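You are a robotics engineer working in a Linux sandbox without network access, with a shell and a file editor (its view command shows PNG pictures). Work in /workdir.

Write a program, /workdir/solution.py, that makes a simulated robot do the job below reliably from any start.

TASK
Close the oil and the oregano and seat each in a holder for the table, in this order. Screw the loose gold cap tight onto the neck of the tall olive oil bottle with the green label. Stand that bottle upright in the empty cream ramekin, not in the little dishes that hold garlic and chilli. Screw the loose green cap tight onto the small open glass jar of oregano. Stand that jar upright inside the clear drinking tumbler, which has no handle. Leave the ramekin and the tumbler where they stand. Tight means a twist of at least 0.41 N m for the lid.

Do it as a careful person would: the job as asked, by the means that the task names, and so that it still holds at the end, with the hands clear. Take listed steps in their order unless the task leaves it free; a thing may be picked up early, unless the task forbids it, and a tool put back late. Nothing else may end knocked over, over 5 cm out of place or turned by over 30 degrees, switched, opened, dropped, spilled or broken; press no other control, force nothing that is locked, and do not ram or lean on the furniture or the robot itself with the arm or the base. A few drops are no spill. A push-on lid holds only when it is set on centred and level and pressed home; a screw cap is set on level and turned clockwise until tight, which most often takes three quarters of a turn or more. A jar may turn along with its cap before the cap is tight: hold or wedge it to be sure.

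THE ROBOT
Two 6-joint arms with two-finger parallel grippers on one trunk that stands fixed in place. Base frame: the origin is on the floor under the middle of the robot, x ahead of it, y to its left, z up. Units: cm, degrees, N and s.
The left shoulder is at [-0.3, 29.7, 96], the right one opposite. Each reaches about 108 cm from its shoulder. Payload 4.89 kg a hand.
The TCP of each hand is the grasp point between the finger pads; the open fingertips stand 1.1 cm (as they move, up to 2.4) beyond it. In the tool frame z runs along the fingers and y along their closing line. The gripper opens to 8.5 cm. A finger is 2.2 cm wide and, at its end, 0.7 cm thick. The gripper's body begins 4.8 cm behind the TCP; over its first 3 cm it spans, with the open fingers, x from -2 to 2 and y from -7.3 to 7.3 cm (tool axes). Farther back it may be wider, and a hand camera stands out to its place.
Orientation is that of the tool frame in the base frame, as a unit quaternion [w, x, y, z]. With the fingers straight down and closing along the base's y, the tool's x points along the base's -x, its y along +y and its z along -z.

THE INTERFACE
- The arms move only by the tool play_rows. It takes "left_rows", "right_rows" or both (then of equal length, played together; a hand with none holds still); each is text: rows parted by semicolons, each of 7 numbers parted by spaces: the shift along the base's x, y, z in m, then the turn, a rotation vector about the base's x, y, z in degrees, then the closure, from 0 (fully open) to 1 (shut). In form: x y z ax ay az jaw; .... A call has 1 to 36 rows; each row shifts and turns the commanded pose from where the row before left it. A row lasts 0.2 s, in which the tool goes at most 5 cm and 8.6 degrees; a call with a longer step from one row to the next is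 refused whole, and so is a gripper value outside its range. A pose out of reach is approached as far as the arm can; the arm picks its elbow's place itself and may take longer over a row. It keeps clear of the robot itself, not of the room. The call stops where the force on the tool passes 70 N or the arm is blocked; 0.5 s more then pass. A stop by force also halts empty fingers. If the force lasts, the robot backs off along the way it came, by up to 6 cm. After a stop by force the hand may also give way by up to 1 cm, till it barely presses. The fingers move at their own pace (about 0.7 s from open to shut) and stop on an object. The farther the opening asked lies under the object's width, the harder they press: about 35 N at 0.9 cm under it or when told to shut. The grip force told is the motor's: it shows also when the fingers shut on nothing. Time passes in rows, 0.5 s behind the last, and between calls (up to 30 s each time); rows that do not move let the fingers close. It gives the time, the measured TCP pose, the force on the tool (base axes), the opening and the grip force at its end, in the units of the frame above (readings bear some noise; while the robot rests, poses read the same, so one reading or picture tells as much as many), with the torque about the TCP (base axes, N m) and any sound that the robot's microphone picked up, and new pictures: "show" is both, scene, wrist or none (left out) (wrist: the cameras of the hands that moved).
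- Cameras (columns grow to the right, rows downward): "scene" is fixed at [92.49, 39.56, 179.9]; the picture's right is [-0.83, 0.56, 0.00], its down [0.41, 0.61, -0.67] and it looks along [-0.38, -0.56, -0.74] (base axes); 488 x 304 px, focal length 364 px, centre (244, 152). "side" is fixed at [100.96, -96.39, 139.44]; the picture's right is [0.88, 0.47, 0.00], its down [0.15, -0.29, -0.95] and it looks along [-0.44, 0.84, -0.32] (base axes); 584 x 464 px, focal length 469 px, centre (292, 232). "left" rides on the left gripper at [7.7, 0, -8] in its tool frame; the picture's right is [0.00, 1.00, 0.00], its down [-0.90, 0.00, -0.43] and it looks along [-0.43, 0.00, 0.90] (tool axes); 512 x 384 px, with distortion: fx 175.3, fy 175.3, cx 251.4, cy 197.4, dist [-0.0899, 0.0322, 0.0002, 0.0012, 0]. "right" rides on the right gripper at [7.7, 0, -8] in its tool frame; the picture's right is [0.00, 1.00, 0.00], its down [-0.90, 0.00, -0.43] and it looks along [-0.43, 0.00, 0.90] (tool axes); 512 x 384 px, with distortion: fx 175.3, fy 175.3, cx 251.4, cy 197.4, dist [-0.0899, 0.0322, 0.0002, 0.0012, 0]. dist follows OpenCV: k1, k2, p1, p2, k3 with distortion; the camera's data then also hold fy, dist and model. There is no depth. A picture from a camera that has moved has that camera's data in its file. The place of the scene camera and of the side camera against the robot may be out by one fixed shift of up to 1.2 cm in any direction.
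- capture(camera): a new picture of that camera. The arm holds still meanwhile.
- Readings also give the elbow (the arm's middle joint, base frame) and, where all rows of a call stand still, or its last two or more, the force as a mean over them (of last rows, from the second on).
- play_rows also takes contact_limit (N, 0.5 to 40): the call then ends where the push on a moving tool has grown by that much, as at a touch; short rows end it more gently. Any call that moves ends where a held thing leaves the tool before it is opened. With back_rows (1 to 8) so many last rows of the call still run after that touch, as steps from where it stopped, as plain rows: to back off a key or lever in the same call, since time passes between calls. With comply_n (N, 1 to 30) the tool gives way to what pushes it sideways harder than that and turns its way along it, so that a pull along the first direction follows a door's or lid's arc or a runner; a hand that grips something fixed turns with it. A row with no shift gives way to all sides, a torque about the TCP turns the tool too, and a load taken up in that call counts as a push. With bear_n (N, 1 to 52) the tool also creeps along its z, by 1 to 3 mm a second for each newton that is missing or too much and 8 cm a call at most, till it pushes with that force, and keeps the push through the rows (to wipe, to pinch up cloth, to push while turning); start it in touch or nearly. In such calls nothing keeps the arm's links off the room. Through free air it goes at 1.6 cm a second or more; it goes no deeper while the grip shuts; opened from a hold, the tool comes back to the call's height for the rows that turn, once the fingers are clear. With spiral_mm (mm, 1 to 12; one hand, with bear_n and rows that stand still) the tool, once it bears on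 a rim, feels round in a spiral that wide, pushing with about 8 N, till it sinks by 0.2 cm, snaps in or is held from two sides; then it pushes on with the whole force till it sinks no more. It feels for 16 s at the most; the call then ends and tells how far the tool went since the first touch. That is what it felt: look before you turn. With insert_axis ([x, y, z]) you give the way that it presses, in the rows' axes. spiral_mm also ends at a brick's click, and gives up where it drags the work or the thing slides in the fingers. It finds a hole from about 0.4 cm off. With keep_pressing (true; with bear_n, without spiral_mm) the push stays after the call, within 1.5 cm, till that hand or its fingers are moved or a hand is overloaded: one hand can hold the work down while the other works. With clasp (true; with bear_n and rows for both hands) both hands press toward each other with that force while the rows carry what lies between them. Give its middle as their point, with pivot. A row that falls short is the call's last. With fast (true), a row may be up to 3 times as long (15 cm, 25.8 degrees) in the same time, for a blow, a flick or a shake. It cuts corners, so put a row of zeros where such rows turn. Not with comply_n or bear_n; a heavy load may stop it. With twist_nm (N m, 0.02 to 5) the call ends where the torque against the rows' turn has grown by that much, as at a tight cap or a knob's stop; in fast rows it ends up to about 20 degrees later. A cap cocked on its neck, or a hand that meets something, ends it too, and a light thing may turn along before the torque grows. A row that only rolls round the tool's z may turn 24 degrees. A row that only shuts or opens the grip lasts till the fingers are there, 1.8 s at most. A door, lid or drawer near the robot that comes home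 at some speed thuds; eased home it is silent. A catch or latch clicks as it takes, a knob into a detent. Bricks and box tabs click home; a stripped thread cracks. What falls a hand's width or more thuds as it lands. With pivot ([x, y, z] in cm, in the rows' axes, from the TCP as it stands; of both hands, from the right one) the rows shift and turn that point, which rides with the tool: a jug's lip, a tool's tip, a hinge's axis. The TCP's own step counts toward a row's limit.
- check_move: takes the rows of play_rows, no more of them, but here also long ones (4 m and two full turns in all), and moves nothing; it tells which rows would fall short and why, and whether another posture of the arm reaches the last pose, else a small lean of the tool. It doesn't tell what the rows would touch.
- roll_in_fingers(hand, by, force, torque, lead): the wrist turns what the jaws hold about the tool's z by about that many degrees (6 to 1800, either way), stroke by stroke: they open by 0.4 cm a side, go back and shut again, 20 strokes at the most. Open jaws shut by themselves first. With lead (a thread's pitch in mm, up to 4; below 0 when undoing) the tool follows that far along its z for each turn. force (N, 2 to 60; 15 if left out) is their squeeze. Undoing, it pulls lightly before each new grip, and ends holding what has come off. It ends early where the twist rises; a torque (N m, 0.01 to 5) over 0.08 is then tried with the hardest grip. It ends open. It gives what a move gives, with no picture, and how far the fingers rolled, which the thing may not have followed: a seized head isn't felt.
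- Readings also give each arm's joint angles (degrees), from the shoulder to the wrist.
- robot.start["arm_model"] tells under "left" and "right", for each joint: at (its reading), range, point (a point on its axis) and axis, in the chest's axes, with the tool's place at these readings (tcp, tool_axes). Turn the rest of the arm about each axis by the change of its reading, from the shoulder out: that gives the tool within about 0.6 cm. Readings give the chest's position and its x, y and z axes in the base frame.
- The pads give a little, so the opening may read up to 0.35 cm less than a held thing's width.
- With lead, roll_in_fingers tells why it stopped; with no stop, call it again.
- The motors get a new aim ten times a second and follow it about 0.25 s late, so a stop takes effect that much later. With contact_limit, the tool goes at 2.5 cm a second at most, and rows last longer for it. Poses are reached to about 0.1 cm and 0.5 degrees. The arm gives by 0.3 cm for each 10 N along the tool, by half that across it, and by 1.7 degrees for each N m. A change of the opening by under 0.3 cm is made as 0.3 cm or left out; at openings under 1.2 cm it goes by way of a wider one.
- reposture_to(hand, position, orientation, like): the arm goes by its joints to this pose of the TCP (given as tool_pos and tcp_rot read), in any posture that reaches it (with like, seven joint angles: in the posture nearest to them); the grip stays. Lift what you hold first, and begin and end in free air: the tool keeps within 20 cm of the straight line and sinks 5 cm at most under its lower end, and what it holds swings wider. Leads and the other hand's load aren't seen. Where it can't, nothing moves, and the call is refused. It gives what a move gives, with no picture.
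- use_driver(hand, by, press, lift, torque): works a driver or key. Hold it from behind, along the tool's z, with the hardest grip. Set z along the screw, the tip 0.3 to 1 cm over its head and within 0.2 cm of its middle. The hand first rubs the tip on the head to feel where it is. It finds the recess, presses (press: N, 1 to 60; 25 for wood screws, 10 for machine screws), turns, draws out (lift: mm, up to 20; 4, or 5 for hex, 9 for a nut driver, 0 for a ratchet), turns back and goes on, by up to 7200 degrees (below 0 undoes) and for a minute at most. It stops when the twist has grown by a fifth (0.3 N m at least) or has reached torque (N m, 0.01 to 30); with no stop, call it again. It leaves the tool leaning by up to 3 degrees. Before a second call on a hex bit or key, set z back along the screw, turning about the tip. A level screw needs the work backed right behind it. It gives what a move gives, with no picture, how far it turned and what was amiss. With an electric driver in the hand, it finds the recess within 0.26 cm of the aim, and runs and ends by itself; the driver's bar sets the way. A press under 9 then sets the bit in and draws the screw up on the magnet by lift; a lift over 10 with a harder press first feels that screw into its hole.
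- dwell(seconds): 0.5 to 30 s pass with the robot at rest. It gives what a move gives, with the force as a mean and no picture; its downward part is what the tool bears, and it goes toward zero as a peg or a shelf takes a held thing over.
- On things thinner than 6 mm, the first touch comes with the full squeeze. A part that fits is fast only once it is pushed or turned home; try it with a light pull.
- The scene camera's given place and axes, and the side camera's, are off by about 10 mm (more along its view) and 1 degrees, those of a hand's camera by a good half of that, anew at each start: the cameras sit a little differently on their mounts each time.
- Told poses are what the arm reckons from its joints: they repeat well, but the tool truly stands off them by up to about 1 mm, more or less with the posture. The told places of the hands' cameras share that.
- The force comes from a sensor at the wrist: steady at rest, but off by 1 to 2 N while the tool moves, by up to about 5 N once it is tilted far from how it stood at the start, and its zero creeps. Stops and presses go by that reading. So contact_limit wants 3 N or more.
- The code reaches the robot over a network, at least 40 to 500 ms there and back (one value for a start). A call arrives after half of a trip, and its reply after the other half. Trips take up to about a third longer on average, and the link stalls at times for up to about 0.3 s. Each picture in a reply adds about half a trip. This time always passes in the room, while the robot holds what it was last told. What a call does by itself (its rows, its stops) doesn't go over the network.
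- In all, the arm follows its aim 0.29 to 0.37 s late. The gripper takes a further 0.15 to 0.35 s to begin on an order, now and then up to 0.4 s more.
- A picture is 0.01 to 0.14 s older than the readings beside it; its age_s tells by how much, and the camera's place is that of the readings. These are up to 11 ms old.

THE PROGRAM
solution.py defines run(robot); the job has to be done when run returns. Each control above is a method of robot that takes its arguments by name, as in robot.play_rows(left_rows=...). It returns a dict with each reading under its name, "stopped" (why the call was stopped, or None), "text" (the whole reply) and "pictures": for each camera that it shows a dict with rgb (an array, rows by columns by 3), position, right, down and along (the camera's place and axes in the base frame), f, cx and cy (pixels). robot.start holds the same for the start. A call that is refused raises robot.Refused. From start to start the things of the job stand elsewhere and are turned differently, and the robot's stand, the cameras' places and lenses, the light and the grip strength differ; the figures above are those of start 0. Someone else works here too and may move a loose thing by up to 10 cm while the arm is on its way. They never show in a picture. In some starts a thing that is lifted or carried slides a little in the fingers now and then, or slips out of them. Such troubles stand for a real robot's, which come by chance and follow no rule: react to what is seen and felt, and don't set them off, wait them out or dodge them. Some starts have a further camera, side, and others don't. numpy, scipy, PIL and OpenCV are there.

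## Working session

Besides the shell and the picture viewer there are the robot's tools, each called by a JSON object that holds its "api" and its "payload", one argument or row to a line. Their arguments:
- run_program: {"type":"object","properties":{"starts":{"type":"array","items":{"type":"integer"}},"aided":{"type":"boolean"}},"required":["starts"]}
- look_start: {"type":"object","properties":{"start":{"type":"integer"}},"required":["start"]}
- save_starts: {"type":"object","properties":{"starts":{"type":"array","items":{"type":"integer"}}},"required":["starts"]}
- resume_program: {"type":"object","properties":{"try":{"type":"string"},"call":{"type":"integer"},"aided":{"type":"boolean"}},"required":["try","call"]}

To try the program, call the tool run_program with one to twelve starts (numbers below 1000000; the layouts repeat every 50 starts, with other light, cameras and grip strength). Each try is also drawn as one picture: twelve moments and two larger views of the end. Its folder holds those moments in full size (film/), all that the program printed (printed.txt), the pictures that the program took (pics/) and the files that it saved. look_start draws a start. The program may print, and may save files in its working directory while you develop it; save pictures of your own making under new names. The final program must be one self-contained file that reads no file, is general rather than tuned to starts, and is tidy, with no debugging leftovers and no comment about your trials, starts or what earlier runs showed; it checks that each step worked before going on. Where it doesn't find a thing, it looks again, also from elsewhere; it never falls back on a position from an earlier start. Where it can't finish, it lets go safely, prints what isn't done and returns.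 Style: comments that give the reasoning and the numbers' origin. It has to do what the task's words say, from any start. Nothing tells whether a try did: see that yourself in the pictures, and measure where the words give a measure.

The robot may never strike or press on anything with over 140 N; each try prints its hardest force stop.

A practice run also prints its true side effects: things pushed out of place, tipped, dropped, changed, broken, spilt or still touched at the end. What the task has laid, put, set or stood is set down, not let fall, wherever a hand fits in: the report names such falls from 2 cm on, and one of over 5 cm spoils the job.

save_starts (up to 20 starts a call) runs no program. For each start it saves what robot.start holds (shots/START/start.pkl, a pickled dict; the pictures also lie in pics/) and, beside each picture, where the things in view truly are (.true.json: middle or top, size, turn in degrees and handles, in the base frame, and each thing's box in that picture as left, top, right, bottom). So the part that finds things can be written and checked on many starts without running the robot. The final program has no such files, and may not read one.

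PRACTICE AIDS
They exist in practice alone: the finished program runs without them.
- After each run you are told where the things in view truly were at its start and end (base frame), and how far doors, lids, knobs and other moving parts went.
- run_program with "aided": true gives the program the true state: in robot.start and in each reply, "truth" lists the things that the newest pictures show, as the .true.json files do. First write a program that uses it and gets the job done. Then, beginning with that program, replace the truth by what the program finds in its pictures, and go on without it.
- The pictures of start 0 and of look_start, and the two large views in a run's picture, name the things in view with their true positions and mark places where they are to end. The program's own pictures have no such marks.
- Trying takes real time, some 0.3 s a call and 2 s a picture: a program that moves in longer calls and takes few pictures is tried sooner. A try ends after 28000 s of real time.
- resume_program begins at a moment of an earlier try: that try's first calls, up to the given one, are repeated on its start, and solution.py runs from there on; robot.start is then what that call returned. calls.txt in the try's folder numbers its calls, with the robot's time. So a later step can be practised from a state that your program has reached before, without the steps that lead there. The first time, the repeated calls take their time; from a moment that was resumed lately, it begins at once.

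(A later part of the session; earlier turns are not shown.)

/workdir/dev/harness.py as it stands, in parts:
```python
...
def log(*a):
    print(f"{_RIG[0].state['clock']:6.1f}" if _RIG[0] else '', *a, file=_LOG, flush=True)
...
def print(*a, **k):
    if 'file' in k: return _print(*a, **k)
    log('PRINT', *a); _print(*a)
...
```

```bash
cd /workdir && cat /tmp/bash_jobs.1000/9bf43040e6f6/stdout; cut -c1-200 runs/031_start68/log.txt | head -190
```

```text
94
3 30 edge 60 tumbler [ 71. -21.] jar [ 86. -25.] -95 gap 9 : there is no free way for the right hand.cpu 3;
5 22 edge 60 tumbler [ 68. -16.] jar [ 76. -24.] 180 gap 2 [jar [ 77. -20.]>[ 77. -20.]] OKcpu 18;
29 37 edge 60 tumbler [ 81. -10.] jar [82. -4.] -173 gap 0 : there is no free way for the right hand.cpu 3;
30 2 edge 65 tumbler [ 77. -27.] jar [ 72. -22.] 33 gap 0 : there is no free way for the right hand.cpu 2;
42 2 edge 65 tumbler [ 77. -27.] jar [ 79. -17.] -22 gap 4 [jar [ 75. -11.]>[ 75. -12.]] OKcpu 28;
45 37 edge 60 tumbler [ 81. -10.] jar [80.  4.] 10 gap 8 [jar [79.  1.]>[79.  0.]] OKcpu 220;
47 2 edge 65 tumbler [ 77. -27.] jar [ 72. -20.] -115 gap 1 [jar [ 68. -18.]>[ 72. -18.]] OKcpu 26;
52 39 edge 65 tumbler [ 71. -42.] jar [ 79. -34.] 169 gap 3 [jar [ 75. -37.]>[ 76. -32.]] OKcpu 14;
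57 1 edge 55 tumbler [ 72. -34.] jar [ 61. -36.] -59 gap 4 [jar [ 61. -42.]>[ 62. -40.]] OKcpu 66;
62 10 edge 55 tumbler [ 63. -45.] jar [ 62. -52.] 153 gap 0 : there is no free way for the right hand.cpu 2;
67 26 edge 55 tumbler [ 63. -40.] jar [ 59. -35.] -134 gap 0 : there is no free way for the right hand.cpu 2;
70 21 edge 65 tumbler [ 87. -25.] jar [ 88. -14.] -15 gap 5 [jar [82. -4.]>[82. -4.]] OKcpu 188;
71 37 edge 60 tumbler [ 81. -10.] jar [78. -4.] 10 gap 1 : there is no free way for the right hand.cpu 2;
74 4 edge 60 tumbler [ 66. -17.] jar [ 80. -17.] 7 gap 4 [jar [ 84. -12.]>[ 83. -12.]] OKcpu 11;
79 2 edge 65 tumbler [ 77. -27.] jar [ 68. -28.] 90 gap 3 [jar [ 67. -35.]>[ 72. -36.]] OKcpu 18;
84 21 edge 65 tumbler [ 87. -25.] jar [ 90. -13.] 54 gap 3 [jar [ 87. -18.]>[ 87. -14.]] OKcpu 79;
86 37 edge 60 tumbler [ 81. -10.] jar [85.  3.] -117 gap 4 [jar [88. -1.]>[83.  0.]] OKcpu 14;
99 37 edge 60 tumbler [ 81. -10.] jar [80.  3.] 23 gap 6 [jar [80. -0.]>[80.  0.]] OKcpu 150;

real	10m24.959s
user	16m51.693s
sys	0m0.430s
 > survey (call 0)
  31.4     candidates bottle survey 0.76 0.76 [65.9 21.3] | 0.41 0.41 [ 62.9 -56.7] err [ 0.04 -0.1   0.  ] tilt 0.0/0 yaw -2
  31.4     candidates tumbler survey 0.67 0.67 [ 70.5 -25.4] | 0.31 0.31 [66.1 41.1] err [0.14 0.04 0.  ] tilt 0.0/0
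  31.4     candidates ramekin survey 0.76 0.76 [66.7 43.3] | 0.23 0.63 [ 93.5 -28.1] err [ 0.1 -0.1  0. ] tilt 0.0/0
  31.4     candidates green cap survey 0.81 0.81 [ 70.  -10.2] | 0.29 0.69 [67.9  4.9] err [-0.01 -0.18  0.  ] tilt 0.0/0 (old)
  31.4     candidates gold cap survey 0.76 0.76 [68.   4.9] | 0.28 0.28 [95.5  4.6] err [-0.01 -0.08  0.  ] tilt 0.0/0 (old)
  31.4     candidates jar survey 0.45 0.45 [ 79.4 -12.6] | 0.32 0.32 [62.2 16.7] err [ 0.03 -0.14  0.  ] tilt 0.0/0
  51.2     candidates jar [12, 13] 0.66 0.66 [ 79.5 -12.6] | 0.22 0.22 [ 84.  -13.9] err [ 0.06 -0.07  0.  ] tilt 0.0/0
  55.7 > turn_over green cap (call 25)
  55.7 > take_aside green cap <function Hands.turn_over.<locals>.room at 0x7fda94484ae0> (call 25)
  55.7 > take green cap (call 25)
  65.0     candidates green cap [14, 15] 0.87 0.87 [ 70.  -10.1] | -0.16 0.22 [ 86.1 -10.1] err [ 0.01 -0.09  0.  ] tilt 0.0/0
  68.3     confirm green cap [16] score 0.91 True [ 70.01 -10.06  91.4 ] err [ 0.01 -0.06  0.  ] tilt 0.0/0  
  80.7     shut_on green cap  [ 70.   -10.04  91.4 ] err [-0.    0.06  0.  ] tilt 0.0/0 gap 3.93 
  87.7   call 40 play_rows STOP stopped in row 5 (right hand): the force on the tool changed by as much as was asked; the commanded pose now l
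 124.2 > release green cap (call 50)
 131.9 PRINT T inverted green cap 180
 131.9 > let_go (call 54)
 135.9 > survey (call 55)
 172.3     candidates bottle survey 0.77 0.77 [65.9 21.4] | 0.30 0.30 [ 78.8 -56.8] err [-0.02  0.02  0.  ] tilt 0.0/0 yaw -0
 172.3     candidates tumbler survey 0.67 0.67 [ 70.5 -25.5] | 0.29 0.29 [ 69.1 -61.1] err [ 0.06 -0.06  0.  ] tilt 0.0/0
 172.3     candidates ramekin survey 0.76 0.76 [66.6 43.3] | 0.21 0.61 [ 94.5 -40. ] err [ 0.04 -0.12  0.  ] tilt 0.0/0
 172.3     candidates green cap survey 0.87 0.87 [ 66.4 -10.2] | 0.50 0.50 [66.6 -9.2] err [ 0.03 -0.12  0.  ] tilt 0.0/180 (old)
 172.3     candidates gold cap survey 0.76 0.76 [68.   4.9] | 0.32 0.32 [95.4  3.5] err [ 0.03 -0.08  0.  ] tilt 0.0/0 (old)
 172.3     candidates jar survey 0.46 0.46 [ 79.5 -12.6] | 0.26 0.26 [ 67.4 -60.6] err [ 0.05 -0.1   0.  ] tilt 0.0/0
 198.7     candidates jar [30, 31] 0.62 0.62 [ 79.4 -12.6] | 0.20 0.20 [ 84.  -13.9] err [ 0.02 -0.07  0.  ] tilt 0.0/0
 203.2 > take bottle [ 72.3 -16.   91.4] (call 81)
 212.3     candidates bottle [32, 33] 0.70 0.70 [66.2 21.2] | 0.34 0.34 [75.7 26.5] err [ 0.28 -0.17  0.  ] tilt 0.0/0 yaw -4
 215.5     confirm bottle [34] score 0.80 True [65.96 21.32 91.4 ] err [ 0.06 -0.08  0.  ] tilt 0.0/0 yaw 1  
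 229.8     shut_on bottle  [65.95 21.34 91.4 ] err [ 0.05 -0.06  0.  ] tilt 0.0/0 yaw 1 gap 6.15 
 229.8 > set_down bottle (call 94)
 254.3     carry bottle  [ 72.39 -16.02  92.36] err [ 0.06 -0.09  0.66] tilt 0.2/0 yaw 1 gap 6.11 F [-2.6, 1.4, -6.1] T [0.0, 0.01, 0.19]
 255.9     lower bottle 0.670284231759652 [ 72.42 -16.05  92.07] err [ 0.09 -0.12  0.67] tilt 0.2/0 yaw 1 gap 6.11 F [-2.4, 1.4, -3.7] T [-0.02, -0.03, 0.13]
 255.9 > release bottle (call 98)
 260.6 > take gold cap [ 72.42 -16.05 120.2 ] (call 100)
 275.0     candidates gold cap [36, 37] 0.84 0.84 [68.   4.9] | -0.06 0.15 [61.7 17.4] err [-0.02 -0.11  0.  ] tilt 0.0/0
 278.4     confirm gold cap [38] score 0.89 True [67.95  4.88 91.4 ] err [-0.05 -0.12  0.  ] tilt 0.0/0  
 289.4     shut_on gold cap  [67.93  4.9  91.4 ] err [-0.17  0.    0.  ] tilt 0.0/1 gap 3.23 
 330.9     carry gold cap  [ 81.93 -20.46  92.24] err [-0.17  0.83 -0.36] tilt 0.3/12 gap 3.19 F [0.4, -0.5, 0.2] T [0.06, 0.05, 0.03]
 332.9     lower gold cap -0.10939800298181979 [ 81.98 -20.5   91.29] err [-0.12  0.9  -0.41] tilt 0.2/12 gap 3.19 F [0.5, 0.5, 1.6] T [-0.08, 0.08, 0.04]
 332.9 > take bottle (call 116)
 342.2     candidates bottle [39, 40] 0.69 0.69 [ 72.3 -16. ] | 0.44 0.44 [ 72.6 -19.5] err [-0.11  0.02  0.  ] tilt 0.0/0 yaw 8
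 345.4     confirm bottle [41] score 0.69 True [ 72.26 -16.03  91.4 ] err [-0.14 -0.03  0.  ] tilt 0.0/0 yaw 7  
 358.7     shut_on bottle  [ 72.26 -16.03  91.4 ] err [-0.14 -0.03  0.  ] tilt 0.0/0 yaw 4 gap 6.28 
 358.7 > seat gold cap bottle (call 128)
 366.5     carry gold cap  [ 72.24 -16.13 122.15] err [ 0.24  0.88 -0.25] tilt 0.5/11 gap 3.19 F [0.6, -0.1, 0.1] T [0.0, 0.11, 0.02]
 371.1     lower gold cap 0.8598554378150709 [ 72.21 -16.06 119.76] err [ 0.21  0.84 -0.24] tilt 0.1/12 gap 3.19 F [-0.1, -0.3, 1.2] T [0.0, 0.0, 0.02]
 372.9        side force [0.5, -0.2, 0.0]
 374.7        side force [0.9, 0.0, -0.2]
 376.7        side force [0.3, -0.3, 0.0]
 376.7     caught False
 394.3   call 136 play_rows ['the right tool went since the first touch: [0.15, -0.69, -0.02]']
 397.8        side force [-0.4, -2.2, 3.0]
 399.8        side force [-0.1, 0.4, 0.1]
 401.9        side force [0.6, -0.3, 0.0]
 401.9     caught True
 401.9     insert gold cap True [ 72.2  -16.33 119.81] err [ 0.2   0.78 -0.29] tilt 0.5/12 gap 3.19 F [0.6, -0.3, 0.0] T [0.02, 0.09, 0.02]
 403.8   call 141 play_rows ['heard: thud, thud']
 403.8 > tighten gold cap bottle (call 141)
 413.4 > roll gold cap 720 (call 146)
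 427.8   call 147 roll_in_fingers STOP the twist at the wrist rose to the torque asked for
 427.8   call 147 roll_in_fingers ['fingers rolled: 8.0', 'strokes: 2']
 427.8     rolled True 8.0
 427.8 > roll gold cap -38.0 (call 147)
 434.8   call 148 roll_in_fingers ['fingers rolled: -38.0', 'strokes: 1']
 434.8     rolled False 0
 438.9   call 150 play_rows STOP stopped in row 5 (right hand): the force on the tool changed by as much as was asked; the commanded pose now l
 444.2 > tighten gold cap bottle (call 153)
 453.3 > roll gold cap 720 (call 158)
 494.4   call 159 roll_in_fingers STOP the twist at the wrist rose to the torque asked for
 494.4   call 159 roll_in_fingers ['fingers rolled: 180.0', 'strokes: 6']
 494.4     rolled True 180.0
 498.4   call 161 play_rows STOP stopped in row 6 (right hand): the force on the tool changed by as much as was asked; the commanded pose now l
 503.5 > stand bottle ramekin (call 164)
 507.7 > set_down bottle (call 165)
 532.0     carry bottle  [69.23 28.91 92.35] err [ 0.05 -0.07 -0.05] tilt 0.1/0 yaw 0 gap 6.11 F [-1.5, 1.4, -6.3] T [0.02, -0.04, -0.05]
 534.0     lower bottle 0.02002648634955051 [69.21 28.96 91.42] err [ 0.03 -0.04  0.02] tilt 0.1/0 yaw 1 gap 6.11 F [-1.7, 1.2, -4.1] T [0.06, -0.06, -0.03]
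 534.0 > release bottle (call 169)
 545.3     candidates ramekin [43, 44] 0.80 0.80 [66.5 43.3] | 0.34 0.34 [64.1 44. ] err [-0.08 -0.07  0.  ] tilt 0.0/0
 545.3 > take bottle [66.52 43.32 92.2 ] (call 175)
 555.9     candidates bottle [45, 46] 0.51 0.51 [69.2 28.8] | 0.35 0.35 [60.9 15.4] err [ 0.05 -0.05  0.  ] tilt 0.0/0 yaw -1
 559.8     confirm bottle [47] score 0.38 False [69.15 28.86 91.4 ] err [ 0.05 -0.04  0.  ] tilt 0.0/0 yaw -2  
 562.6     confirm bottle [48] score 0.51 True [69.23 28.8  91.4 ] err [ 0.13 -0.1   0.  ] tilt 0.0/0 yaw -2  
 565.5     confirm bottle [49] score 0.34 True [69.17 28.68 91.4 ] err [ 0.07 -0.22  0.  ] tilt 0.0/0 yaw -1  
 579.6     shut_on bottle  [69.18 28.76 91.4 ] err [ 0.08 -0.14  0.  ] tilt 0.0/0 yaw -1 gap 2.69 
 585.5     carry bottle  [66.46 43.45 97.93] err [ 0.11 -0.03  0.23] tilt 0.4/1 yaw 1 gap 2.69 F [-1.4, 0.6, -6.5] T [0.03, -0.02, -0.04]
 590.6     lower bottle 0.201633849003386 [66.61 43.34 92.4 ] err [ 0.09 -0.08  0.2 ] tilt 0.1/0 yaw 2 gap 2.69 F [-1.5, 1.1, -3.6] T [0.02, 0.02, -0.05]
 590.6     insert bottle True [66.61 43.34 92.4 ] err [ 0.09 -0.08  0.2 ] tilt 0.1/0 yaw 2 gap 2.69 F [-1.5, 1.1, -3.6] T [0.02, 0.02, -0.05]
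 590.6 > release bottle 0.8 (call 196)
 598.8 > check_stands bottle ramekin (call 199)
 604.5     confirm bottle [52] score 0.47 True [66.66 43.38 92.2 ] err [ 0.16 -0.12  0.  ] tilt 0.0/0 yaw 2  
 604.5     sees_round ramekin [51, 52] score 0.75 True [66.52 43.32 91.4 ] err [-0.08 -0.08  0.  ] tilt 0.0/0  
 615.6     candidates jar [53, 54] 0.66 0.66 [ 79.4 -12.6] | 0.22 0.22 [ 84.  -13.9] err [-0.02 -0.09  0.  ] tilt 0.0/0
 623.7     candidates green cap [55, 56] 0.93 0.93 [ 66.4 -10.2] | 0.43 0.43 [66.4 -9.9] err [ 0.04 -0.13  0.  ] tilt 0.0/180
 623.7 > take green cap [ 79.39 -12.58 101.4 ] (call 212)
 634.7     candidates green cap [57, 58] 0.92 0.92 [ 66.4 -10.2] | 0.42 0.42 [65.6 -9.7] err [ 0.04 -0.13  0.  ] tilt 0.0/180
 638.9     confirm green cap [59] score 0.89 True [ 66.39 -10.22  91.4 ] err [-0.01 -0.12  0.  ] tilt 0.0/180  
 649.5     shut_on green cap  [ 66.42 -10.28  91.4 ] err [-0.08  0.02  0.  ] tilt 0.0/180 gap 3.93 
 663.7     carry green cap  [77.95  1.84 92.24] err [0.05 0.14 0.04] tilt 0.1/179 gap 3.93 F [0.0, 0.0, -0.8] T [0.0, 0.02, -0.01]
 665.6     lower green cap 0.020032413603303212 [77.92  1.85 91.42] err [0.02 0.15 0.02] tilt 0.1/179 gap 3.93 F [0.4, 0.0, 0.5] T [0.01, 0.08, 0.0]
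 665.6 > take jar (call 226)
 671.6     confirm jar [60] score 0.45 True [ 79.37 -12.6   91.4 ] err [-0.03 -0.1   0.  ] tilt 0.0/0  
 674.6     confirm jar [61] score 0.40 False [ 79.37 -12.6   91.4 ] err [-0.03 -0.1   0.  ] tilt 0.0/0  
 677.6     confirm jar [62] score 0.38 False [ 79.37 -12.6   91.4 ] err [-0.03 -0.1   0.  ] tilt 0.0/0  
 682.9     candidates jar [63, 64] 0.45 0.45 [ 79.2 -12.5] | 0.35 0.35 [92.6 -1.8] err [-0.16  0.03  0.  ] tilt 0.0/0
 686.0     confirm jar [65] score 0.35 True [ 79.17 -12.5   91.4 ] err [-0.23  0.    0.  ] tilt 0.0/0  
 698.2     shut_on jar  [ 79.17 -12.5   91.4 ] err [-0.23  0.    0.  ] tilt 0.0/0 gap 4.24 
 698.2 > seat green cap jar (call 244)
 703.9   call 246 play_rows STOP stopped in row 11 (right hand): the held thing left the tool; the commanded pose is now the measured one
 703.9 PRINT Trouble in screwing the green cap onto the jar: the right hand was stopped: stopped in row 11 (right hand): the held thing left the tool; the commanded pose is now the measured one.
 703.9 > let_go (call 246)
 710.0 > lay jar (call 247)
 711.4   call 248 play_rows STOP stopped in row 3 (left hand): the force on the tool changed by as much as was asked; the commanded pose now li
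 711.4 > release jar (call 248)
 721.2 > survey (call 251)
 757.6     candidates tumbler survey 0.65 0.65 [ 70.2 -25.5] | 0.25 0.25 [92. 41.] err [-0.16 -0.1   0.  ] tilt 0.0/0
 757.6     candidates green cap survey 0.81 0.81 [78.3 -0.1] | 0.49 0.49 [77.7 -0.8] err [-0.11 -0.24  0.  ] tilt 0.0/180 (old)
 757.6     candidates jar survey 0.46 0.46 [ 79.6 -12.5] | 0.28 0.28 [62.3 49. ] err [ 0.07 -0.04  0.  ] tilt 0.0/0
 777.1     candidates jar [78, 79] 0.65 0.65 [ 79.5 -12.5] | 0.25 0.25 [82.2 -8.8] err [ 0.03 -0.01  0.  ] tilt 0.0/0
 789.4     candidates jar [80, 81] 0.66 0.66 [ 79.5 -12.5] | 0.22 0.22 [81.5 -9.5] err [-0.02 -0.01  0.  ] tilt 0.0/0
 797.2     candidates green cap [82, 83] 0.92 0.92 [78.4 -0. ] | 0.45 0.45 [77.7  0.4] err [ 0.04 -0.11  0.  ] tilt 0.0/180
 797.2 > take green cap [ 79.49 -12.5  101.4 ] (call 285)
 808.8     candidates green cap [84, 85] 0.93 0.93 [78.4 -0. ] | 0.44 0.44 [77.5  0.5] err [-0.02 -0.11  0.  ] tilt 0.0/180
 813.0     confirm green cap [86] score 0.87 True [78.37 -0.02 91.4 ] err [-0.03 -0.12  0.  ] tilt 0.0/180  
 823.0     shut_on green cap  [78.36  0.   91.4 ] err [-0.04  0.    0.  ] tilt 0.0/180 gap 3.93 
 832.5     carry green cap  [80.21  0.58 92.28] err [-0.09  0.08 -0.02] tilt 0.2/180 gap 3.93 F [0.9, -0.3, -0.1] T [0.03, 0.15, -0.01]
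 834.4     lower green cap 0.029983053105240742 [80.23  0.58 91.43] err [-0.07  0.08  0.03] tilt 0.2/180 gap 3.93 F [0.5, -0.1, 0.8] T [0.01, 0.13, -0.01]
 834.4 > take jar (call 298)
 840.0     confirm jar [87] score 0.45 True [ 79.49 -12.52  91.4 ] err [-0.01 -0.02  0.  ] tilt 0.0/0  
 843.0     confirm jar [88] score 0.38 False [ 79.49 -12.52  91.4 ] err [-0.01 -0.02  0.  ] tilt 0.0/0  
 845.9     confirm jar [89] score 0.41 False [ 79.49 -12.52  91.4 ] err [-0.01 -0.02  0.  ] tilt 0.0/0  
 853.9     candidates jar [90, 91] 0.41 0.41 [ 79.3 -12.4] | 0.30 0.30 [92.7 -2.4] err [-0.2   0.05  0.  ] tilt 0.0/0
 862.9     candidates jar [92, 93, 94] 0.41 0.41 [ 79.5 -12.6] | 0.30 0.30 [93.  -9.3] err [ 0.04 -0.15  0.  ] tilt 0.0/0
 868.7     candidates jar [95, 96] 0.36 0.36 [92.7 -9.2] | 0.35 0.35 [ 79.5 -12.7] err [13.23  3.27  0.  ] tilt 0.0/0
 868.7 PRINT Trouble in screwing the green cap onto the jar: the jar is not where it was seen.
 868.7 > let_go (call 319)
 868.7 > lay green cap (call 319)
 871.1   call 320 play_rows STOP stopped in row 3 (right hand): the force on the tool changed by as much as was asked; the commanded pose now l
 871.1 > release green cap (call 320)
 884.8 > survey (call 324)
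 921.4     candidates tumbler survey 0.65 0.65 [ 70.2 -25.4] | 0.27 0.27 [ 68.2 -60.9] err [-0.16 -0.04  0.  ] tilt 0.0/0
 921.4     candidates green cap survey 0.82 0.82 [80.1  0.3] | 0.45 0.45 [79.5  1.2] err [-0.07 -0.16  0.  ] tilt 0.0/180 (old)
 921.4     candidates jar survey 0.45 0.45 [ 79.5 -12.6] | 0.29 0.29 [ 62.1 -55.5] err [-0.01 -0.08  0.  ] tilt 0.0/0
 939.9     candidates jar [109, 110] 0.66 0.66 [ 79.5 -12.5] | 0.20 0.20 [ 84.1 -13.3] err [-0.04 -0.03  0.  ] tilt 0.0/0
 952.0     candidates jar [111, 112] 0.64 0.64 [ 79.5 -12.5] | 0.22 0.22 [ 84.1 -13.8] err [-0.04 -0.01  0.  ] tilt 0.0/0
 959.9     candidates green cap [113, 114] 0.93 0.93 [80.2  0.4] | 0.39 0.39 [79.4 -0.5] err [-0.   -0.09  0.  ] tilt 0.0/180
 959.9 > take green cap [ 79.47 -12.5  101.4 ] (call 358)
 970.5     candidates green cap [115, 116] 0.92 0.92 [80.2  0.4] | 0.43 0.43 [79.4  0.8] err [-0.02 -0.11  0.  ] tilt 0.0/180
 974.7     confirm green cap [117] score 0.87 True [80.15  0.38 91.4 ] err [-0.05 -0.12  0.  ] tilt 0.0/180  
 987.1     shut_on green cap  [80.16  0.36 91.4 ] err [-0.14 -0.04  0.  ] tilt 0.0/180 gap 3.89 
 996.3     carry green cap  [80.16  0.42 92.23] err [-0.04  0.12  0.03] tilt 0.1/180 gap 3.89 F [1.2, 0.0, -1.0] T [0.0, 0.19, 0.01]
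 998.4     lower green cap 1.827082428462745e-05 [80.18  0.44 91.4 ] err [-0.02  0.14  0.  ] tilt 0.1/180 gap 3.89 F [-0.1, -0.3, -0.1] T [0.01, 0.07, -0.01]
 998.4 > take jar (call 373)
1004.1     confirm jar [118] score 0.43 True [ 79.43 -12.56  91.4 ] err [-0.07 -0.06  0.  ] tilt 0.0/0  
1007.2     confirm jar [119] score 0.39 False [ 79.43 -12.56  91.4 ] err [-0.07 -0.06  0.  ] tilt 0.0/0  
1010.2     confirm jar [120] score 0.37 False [ 79.43 -12.56  91.4 ] err [-0.07 -0.06  0.  ] tilt 0.0/0  
1018.6     candidates jar [121, 122] 0.46 0.46 [ 79.4 -12.5] | 0.32 0.32 [92.9 -2.2] err [-0.06  0.03  0.  ] tilt 0.0/0
1021.8     confirm jar [123] score 0.35 True [ 79.43 -12.5   91.4 ] err [-0.07  0.    0.  ] tilt 0.0/0  
1034.0     shut_on jar  [ 79.46 -12.45  91.4 ] err [-0.04 -0.05  0.  ] tilt 0.0/0 gap 4.24 
1034.0 > seat green cap jar (call 391)
1052.7     carry green cap  [ 79.6  -12.35 103.33] err [0.   0.05 0.03] tilt 0.1/180 gap 3.84 F [0.8, -0.1, -0.3] T [0.0, 0.15, 0.01]
1057.0     lower green cap 1.0900037912270477 [ 79.47 -12.42 101.39] err [ 0.07  0.08 -0.01] tilt 0.1/180 gap 3.84 F [0.6, -0.1, -0.6] T [0.03, 0.06, 0.0]
1074.6   call 397 play_rows ['the right tool went since the first touch: [0.62, -0.09, 0.0]']
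1078.3     insert green cap False [ 79.51 -12.4  102.89] err [ 0.11  0.01 -0.01] tilt 0.3/180 gap 3.84 F [0.6, -0.6, -1.6] T [0.08, 0.09, -0.01]
1078.3 PRINT Trouble in screwing the green cap onto the jar: the green cap stopped on the rim of the jar.
1078.3 > let_go (call 399)
1078.3 > set_down green cap (call 399)
1082.4     carry green cap  [ 81.33 -20.39  93.31] err [0.03 0.01 0.01] tilt 0.4/180 gap 3.84 F [1.1, -0.3, -0.6] T [0.05, 0.18, 0.0]
1085.0     lower green cap 0.009997348916442661 [ 81.37 -20.37  91.41] err [0.07 0.03 0.01] tilt 0.4/180 gap 3.84 F [0.5, -0.1, -0.1] T [0.05, 0.08, 0.0]
1085.0 > release green cap (call 401)
1094.8 > lay jar (call 404)
1096.2   call 405 play_rows STOP stopped in row 3 (left hand): the force on the tool changed by as much as was asked; the commanded pose now li
1096.2 > release jar (call 405)
1105.7 > survey (call 408)
1142.0     candidates tumbler survey 0.66 0.66 [ 70.2 -25.5] | 0.30 0.30 [ 69.1 -61. ] err [-0.2 -0.1  0. ] tilt 0.0/0
1142.0     candidates green cap survey 0.74 0.74 [ 81.2 -20.4] | 0.44 0.44 [ 82.  -20.7] err [-0.07 -0.04  0.  ] tilt 0.0/180 (old)
1142.0     candidates jar survey 0.44 0.44 [ 79.6 -12.5] | 0.22 0.22 [ 67.  -60.9] err [ 0.05 -0.12  0.  ] tilt 0.0/0
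1159.9     candidates jar [136, 137] 0.65 0.65 [ 79.5 -12.5] | 0.25 0.25 [ 75.3 -15.5] err [-0.   -0.07  0.  ] tilt 0.0/0
1172.0     candidates jar [138, 139] 0.66 0.66 [ 79.5 -12.5] | 0.23 0.23 [ 75.3 -15.4] err [ 0.04 -0.07  0.  ] tilt 0.0/0
1180.2     candidates green cap [140, 141] 0.92 0.92 [ 81.3 -20.5] | 0.38 0.38 [ 81.9 -20.3] err [ 0.02 -0.07  0.  ] tilt 0.0/180
1180.2 > turn_over green cap (call 442)
1180.2 > take_aside green cap <function Hands.turn_over.<locals>.room at 0x7fda91db9120> (call 442)
1180.2 > take green cap (call 442)
1190.5     candidates green cap [142, 143] 0.91 0.91 [ 81.3 -20.5] | 0.42 0.42 [ 81.  -19.8] err [ 0.04 -0.07  0.  ] tilt 0.0/180
1194.4     confirm green cap [144] score 0.90 True [ 81.35 -20.48  91.4 ] err [ 0.05 -0.08  0.  ] tilt 0.0/180  
1208.2     shut_on green cap  [ 81.34 -20.48  91.4 ] err [-0.06  0.02  0.  ] tilt 0.0/180 gap 3.84 
1216.8   call 458 play_rows STOP stopped in row 6 (right hand): the force on the tool changed by as much as was asked; the commanded pose now l
1234.6   call 463 play_rows STOP stopped in row 6 (right hand): the force on the tool changed by as much as was asked; the commanded pose now l
1254.0   call 468 play_rows STOP stopped in row 5 (right hand): the force on the tool changed by as much as was asked; the commanded pose now l
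1254.0 > release green cap (call 468)
```

View /workdir/runs/031_start68/film.png

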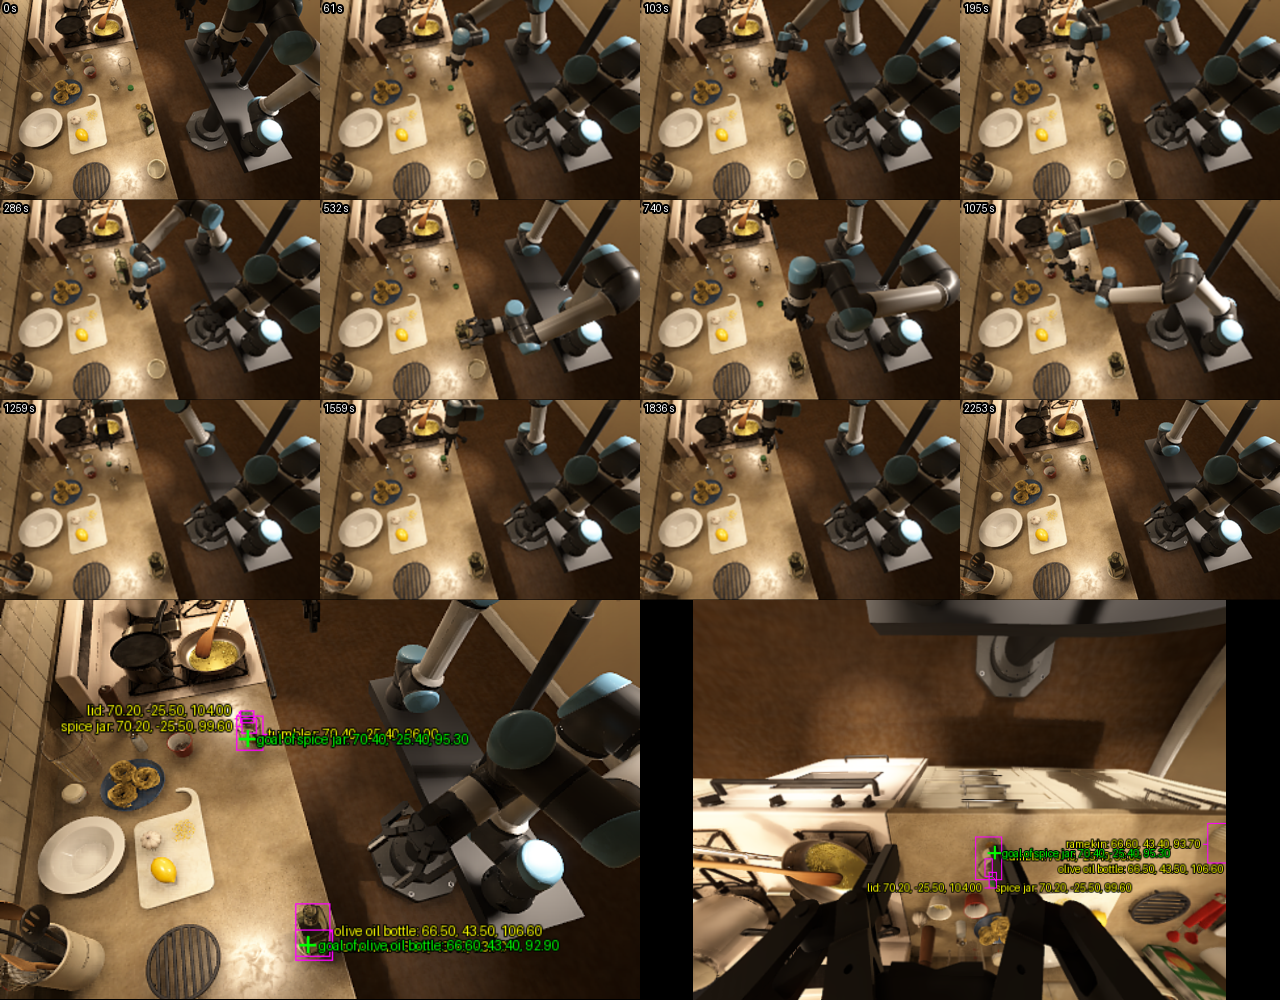

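```bash
cd /workdir && ls runs/031_start68; sed -n '135,165p' runs/031_start68/calls.txt | cut -c1-220; echo; for r in runs/02[2-7]_* runs/03*; do grep -hE "^ *[0-9.]+ +(carry|lower) (gold|green) cap" $r/log.txt | python3 -c "
import sys,re
for l in sys.stdin:
    m=re.search(r'err \[(.*?)\] tilt ([\d.]+)/(\d+)',l)
    if not m or '(old)' in l: continue
    e=[float(x) for x in m.group(1).split()]; t=int(m.group(3)); t=min(t,180-t)
    if ((e[0]**2+e[1]**2)**.5>0.4 or abs(e[2])>0.25 or abs(t-float(m.group(2)))>3) and 'carry' in l: print('$r'[5:], l[:8], l.split()[2], e, m.group(2), t)
"; done
```

```text
calls.txt
film
film.png
log.txt
pics
printed.txt
shots.pkl
solution.py
135 376.7 s play_rows
136 394.3 s play_rows
137 396.1 s play_rows
138 397.8 s play_rows
139 399.8 s play_rows
140 401.9 s play_rows
141 403.8 s play_rows
142 405.8 s play_rows
143 407.8 s play_rows
144 409.8 s play_rows
145 411.8 s play_rows
146 413.4 s play_rows
147 427.8 s roll_in_fingers
148 434.8 s roll_in_fingers
149 436.9 s play_rows
150 438.9 s play_rows
151 440.3 s play_rows
152 442.4 s play_rows
153 444.2 s play_rows
154 445.8 s play_rows
155 447.9 s play_rows
156 449.7 s play_rows
157 451.7 s play_rows
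158 453.3 s play_rows
159 494.4 s roll_in_fingers
160 496.4 s play_rows
161 498.4 s play_rows
162 499.6 s play_rows
163 501.6 s play_rows
164 503.5 s play_rows
165 507.7 s play_rows

022_start17  187.9   gold [-0.09, 0.11, -0.31] 0.1 1
022_start25  189.5   gold [0.16, 0.1, -1.14] 0.5 6
022_start25  559.5   green [0.06, -0.06, 0.95] 0.2 0
023_start27  451.2   green [0.21, -0.1, -0.26] 0.1 1
023_start29  164.5   gold [0.15, 0.1, -1.1] 0.1 5
023_start29  199.5   gold [0.27, 0.21, -1.13] 0.3 6
023_start36  198.1   gold [-0.11, 0.07, -0.44] 0.2 3
023_start38  164.3   gold [0.19, -0.05, -0.34] 0.4 3
023_start39  182.9   gold [0.18, 0.27, -0.79] 0.5 5
023_start39  387.7   green [-0.15, -0.05, 0.96] 0.5 0
024_start54  184.2   gold [0.02, 0.06, -0.24] 0.4 4
024_start54  235.0   gold [0.02, 0.06, -0.13] 0.0 4
024_start56  153.8   gold [0.16, 0.16, -0.39] 0.4 8
024_start56  184.4   gold [0.3, 0.24, -0.42] 0.6 10
024_start58  201.2   gold [-0.14, -0.57, 0.91] 0.2 0
024_start58  246.5   gold [-0.46, -0.11, -0.05] 0.2 0
025_start56  152.6   gold [0.11, 0.1, -0.25] 0.2 4
025_start56  184.9   gold [0.24, 0.28, -0.56] 0.1 10
025_start56  443.0   green [-0.0, 0.01, -0.4] 0.1 1
025_start63  195.4   gold [0.09, 0.1, -0.01] 0.1 5
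025_start63  229.0   gold [0.03, 0.09, -0.09] 0.4 4
026_start207  183.0   gold [0.09, 0.03, -0.31] 0.2 2
026_start210  177.7   gold [-0.06, -0.02, -0.26] 0.2 2
026_start210  462.2   green [0.0, -0.04, -0.26] 0.1 0
026_start211  160.0   gold [-0.08, -0.01, -0.36] 0.3 1
027_start218  540.7   green [0.15, -0.03, -0.37] 0.1 1
027_start219  418.3   green [0.01, -0.05, -0.29] 0.2 0
027_start220  144.7   gold [-0.02, -0.14, -0.29] 0.2 2
027_start222  319.4   gold [0.21, 0.16, -0.25] 0.3 5
027_start222  760.2   gold [0.09, 0.14, -0.2] 0.2 6
027_start222  911.8   gold [0.06, 0.22, -0.33] 0.2 8
030_start222  181.2   gold [-0.03, -0.07, -0.05] 0.3 4
030_start222  210.1   gold [0.06, -0.02, -0.47] 0.2 10
030_start222  406.8   green [-0.04, -0.05, -0.46] 0.2 0
030_start227  413.5   green [0.0, 0.06, -0.4] 0.3 0
030_start228  162.9   gold [-0.08, -0.03, -0.5] 0.4 3
030_start229  139.6   gold [0.12, 0.1, -0.62] 0.2 5
030_start229  170.8   gold [0.1, 0.12, -0.28] 0.1 5
030_start229  383.1   green [0.02, 0.09, -0.33] 0.1 1
031_start68  330.9   gold [-0.17, 0.83, -0.36] 0.3 12
031_start68  366.5   gold [0.24, 0.88, -0.25] 0.5 11
031_start72  279.7   gold [0.08, -0.13, -0.26] 0.2 7
031_start72  310.4   gold [-0.02, -0.02, -0.13] 0.6 7
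```

```bash
cd /workdir && cat > dev/t29.py <<'EOF'
import glob,re,numpy as np
rows=[]
for r in sorted(glob.glob('runs/02[2-7]_*')+glob.glob('runs/03*')):
    L=open(r+'/log.txt').read().split('\n')
    f=[];name=None
    for i,l in enumerate(L):
        if '> seat' in l: name=l.split()[3]
        if 'side force' in l: f.append(eval(l.split('side force')[1]))
        if ' caught ' in l:
            if len(f)==3: rows.append((r[5:],name,l.split()[-1],np.array(f)))
            f=[]
for nm in ('gold','green'):
    d=[(np.linalg.norm((f[0]-f[1])[:2]), np.linalg.norm((f[0]-f[2])[:2]), np.linalg.norm((f[1]-f[2])[:2]), max(abs(f[0,2]-f[1,2]),0), r, ok) for r,n,ok,f in rows if n==nm]
    d.sort(); print(nm,len(d))
    for x in d[:14]+d[len(d)//2:len(d)//2+3]: print('  ',np.round(x[:4],1),x[4:])
EOF
python3 dev/t29.py; grep -l "heard" runs/02[2-7]_*/log.txt runs/03*/log.txt | while read f; do echo $f $(grep -o "heard: [a-z, ]*" $f | tr '\n' ';'); done
```

```text
gold 77
   [0.3 0.2 0.3 0. ] ('024_start56', 'False')
   [0.4 0.2 0.7 0.2] ('031_start68', 'False')
   [0.6 0.9 0.2 0.5] ('023_start38', 'False')
   [0.8 0.4 0.4 0.1] ('023_start39', 'False')
   [0.8 0.7 0.4 0.1] ('022_start25', 'False')
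   [1.4 1.3 0.1 0.5] ('025_start56', 'False')
   [1.6 0.9 0.8 0.7] ('023_start29', 'False')
   [2.6 2.1 1.  2.9] ('031_start68', 'True')
   [3.6 3.7 0.6 0.1] ('025_start63', 'True')
   [3.6 2.8 0.9 0.2] ('026_start210', 'True')
   [3.7 2.7 1.  0.5] ('030_start225', 'True')
   [4.  4.1 0.4 0.5] ('024_start56', 'True')
   [4.  2.4 1.8 1.4] ('026_start201', 'True')
   [4.  2.1 1.9 0.4] ('026_start203', 'True')
   [5.  3.1 2.1 0.1] ('022_start23', 'True')
   [5.  3.5 1.5 0.5] ('023_start33', 'True')
   [5.1 2.6 3.1 1.2] ('025_start61', 'True')
green 74
   [0.2 0.3 0.3 0.1] ('024_start56', 'False')
   [0.3 0.1 0.4 0.7] ('027_start219', 'False')
   [0.5 0.2 0.3 0.2] ('023_start27', 'False')
   [0.7 0.9 0.3 1.5] ('030_start229', 'False')
   [4.3 5.2 1.4 0.7] ('030_start225', 'True')
   [4.5 2.9 1.7 0.2] ('027_start217', 'True')
   [4.6 4.1 0.9 0.1] ('027_start202', 'True')
   [4.8 3.4 1.4 0.5] ('026_start208', 'True')
   [4.8 5.4 1.9 0.3] ('025_start64', 'True')
   [4.9 3.6 1.8 0.1] ('023_start39', 'True')
   [4.9 3.6 1.5 0.3] ('023_start27', 'True')
   [5.  4.7 1.7 0.5] ('026_start200', 'True')
   [5.  4.2 0.9 0.9] ('023_start33', 'True')
   [5.  3.  2.8 1.4] ('024_start56', 'True')
   [6.  2.8 3.2 1.2] ('023_start26', 'True')
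   [6.1 4.4 1.7 0. ] ('031_start61', 'True')
   [6.1 4.4 1.8 1.2] ('030_start226', 'True')
runs/026_start210/log.txt heard: thud;
runs/031_start68/log.txt heard: thud, thud;
```

```bash
cd /workdir && cat > dev/t29.py <<'EOF'
import glob,re,numpy as np
rows=[]
for r in sorted(glob.glob('runs/02[2-7]_*')+glob.glob('runs/03*')):
    L=open(r+'/log.txt').read().split('\n')
    f=[];name=None
    for i,l in enumerate(L):
        if '> seat' in l: name=l.split()[3]
        if ' carry ' in l and ' F [' in l: free=eval(l.split(' F ')[1].split(' T')[0])
        if ' lower ' in l: low=float(l.split()[4]) if 'cap' in l else 0
        if 'side force' in l: f.append(eval(l.split('side force')[1]))
        if ' caught ' in l:
            if len(f)==3: rows.append((r[5:],name,l.split()[-1],np.array(f)-free,low))
            f=[]
for nm in ('gold','green'):
    d=[]
    for r,n,ok,f,low in rows:
        if n==nm:
            push=np.linalg.norm((f[0]-f[1])[:2]); fr=np.maximum(f[:2,2],0).sum()
            d.append((push-fr,push,fr,abs(f[0,2]-f[1,2]),np.linalg.norm(f[0,:2]),np.linalg.norm(f[1,:2]),low,r,ok))
    d.sort(); print(nm,len(d))
    for x in d[:18]+d[len(d)//2:len(d)//2+3]: print('  ',np.round(x[:7],1),x[7:])
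EOF
python3 dev/t29.py; grep -B6 -A6 "heard" runs/026_start210/log.txt | cut -c1-200
```

```text
gold 77
   [-0.3  2.6  2.9  2.9  2.3  0.9  0.9] ('031_start68', 'True')
   [0.3 0.3 0.  0.  0.  0.3 0.5] ('024_start56', 'False')
   [0.4 0.4 0.  0.2 0.1 0.3 0.9] ('031_start68', 'False')
   [0.6 0.6 0.  0.5 1.3 0.9 0.9] ('023_start38', 'False')
   [0.8 0.8 0.  0.1 0.6 0.3 0.4] ('023_start39', 'False')
   [0.8 0.8 0.  0.1 0.4 0.6 0.1] ('022_start25', 'False')
   [1.1 1.6 0.5 0.7 0.4 1.3 0.1] ('023_start29', 'False')
   [1.3 1.4 0.1 0.5 1.  0.5 0.6] ('025_start56', 'False')
   [2.4 5.3 2.9 3.4 2.6 3.1 1.2] ('023_start37', 'True')
   [2.6 4.  1.4 1.4 0.9 3.2 1.3] ('026_start201', 'True')
   [ 2.6  3.6  1.   0.2  2.7  0.9 -0.1] ('026_start210', 'True')
   [3.1 3.6 0.5 0.1 1.7 3.3 1.2] ('025_start63', 'True')
   [3.3 4.  0.7 0.5 0.5 4.3 0.5] ('024_start56', 'True')
   [3.4 4.  0.6 0.6 4.  0.5 1.3] ('022_start32', 'True')
   [3.6 4.3 0.7 0.5 3.7 0.7 1.1] ('027_start219', 'True')
   [3.7 3.7 0.  0.5 0.4 3.3 1.3] ('030_start225', 'True')
   [3.8 5.6 1.8 1.  5.2 0.3 1.3] ('027_start215', 'True')
   [3.9 4.5 0.6 0.7 3.  3.2 1.3] ('022_start18', 'True')
   [4.7 5.2 0.5 0.7 2.9 3.2 0.1] ('023_start29', 'True')
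   [ 4.7  5.   0.3  0.8  2.9  2.2 -0. ] ('027_start202', 'True')
   [4.7 5.1 0.4 0.2 2.7 3.5 1.3] ('027_start216', 'True')
green 74
   [0.2 0.7 0.5 1.5 0.6 0.4 0.8] ('030_start229', 'False')
   [0.2 0.2 0.  0.1 0.2 0.1 0.2] ('024_start56', 'False')
   [0.3 0.5 0.2 0.2 0.6 0.5 0.8] ('023_start27', 'False')
   [0.3 0.3 0.  0.7 0.2 0.2 0.8] ('027_start219', 'False')
   [4.  5.8 1.8 0.6 2.6 3.3 0.9] ('030_start231', 'True')
   [4.1 6.4 2.3 1.7 6.1 0.5 1.1] ('026_start203', 'True')
   [4.1 7.  2.9 3.6 9.3 3.7 1.1] ('027_start216', 'True')
   [4.2 8.1 3.9 7.5 5.5 3.7 1.1] ('023_start31', 'True')
   [4.3 4.3 0.  0.7 2.8 1.5 0. ] ('030_start225', 'True')
   [4.3 5.7 1.4 1.  5.2 1.1 1.1] ('023_start35', 'True')
   [4.5 4.5 0.  0.2 3.7 1.1 1.1] ('027_start217', 'True')
   [4.5 5.  0.5 0.6 1.9 3.2 1.1] ('030_start224', 'True')
   [4.6 5.1 0.5 1.3 4.3 0.8 1.1] ('024_start50', 'True')
   [4.6 4.6 0.  0.1 3.8 2.1 1.1] ('027_start202', 'True')
   [4.7 4.9 0.2 0.3 4.3 3.  0.8] ('023_start27', 'True')
   [4.8 4.8 0.  0.5 3.7 1.3 1.1] ('026_start208', 'True')
   [4.8 4.8 0.  0.3 4.9 3.1 1.1] ('025_start64', 'True')
   [4.9 4.9 0.  0.1 3.  2.7 1.1] ('023_start39', 'True')
   [ 5.4  5.5  0.1  0.3  2.8  2.8 -0.1] ('030_start233', 'True')
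   [5.5 5.7 0.2 0.2 2.1 3.6 0.8] ('030_start229', 'True')
   [5.5 5.9 0.4 0.2 2.9 3.1 1.1] ('031_start72', 'True')
 549.6     candidates tumbler [42, 43] 0.79 0.79 [ 63.1 -45.2] | 0.45 0.45 [ 80.9 -43.6] err [0.04 0.19 0.  ] tilt 0.0/0
 549.6 > take jar [ 63.14 -45.2   92.6 ] (call 203)
 558.7     candidates jar [44, 45] 0.76 0.76 [ 64.7 -20.9] | 0.18 0.18 [ 75.8 -27.4] err [-0.06  0.11  0.  ] tilt 0.0/0
 562.4     confirm jar [46] score 0.80 True [ 64.74 -20.91  91.4 ] err [-0.06  0.09  0.  ] tilt 0.0/0  
 573.2     shut_on jar  [ 64.74 -20.9   91.4 ] err [-0.06  0.1   0.  ] tilt 0.0/0 gap 3.88 
 576.5   call 215 play_rows STOP stopped in row 12 (right hand): the held thing left the tool; the commanded pose is now the measured one
 576.5   call 215 play_rows ['heard: thud']
 576.5 PRINT Trouble in standing the jar in the tumbler: the right hand was stopped: stopped in row 12 (right hand): the held thing left the tool; the commanded pose is now the measured one.
 576.5 > let_go (call 215)
 579.2 > survey (call 216)
 614.3     candidates tumbler survey 0.77 0.77 [ 63.  -45.4] | 0.28 0.28 [ 64.9 -60.6] err [-0.08  0.04  0.  ] tilt 0.0/0
 614.3     candidates jar survey 0.46 0.46 [ 66.3 -25.7] | 0.46 0.46 [ 66.3 -25.7] err [-0.09  0.06 -0.05] tilt 90.0/90
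 622.7     missed {'jar'} [59] err [-3.98  9.28  2.8 ] tilt 0.0/90
```

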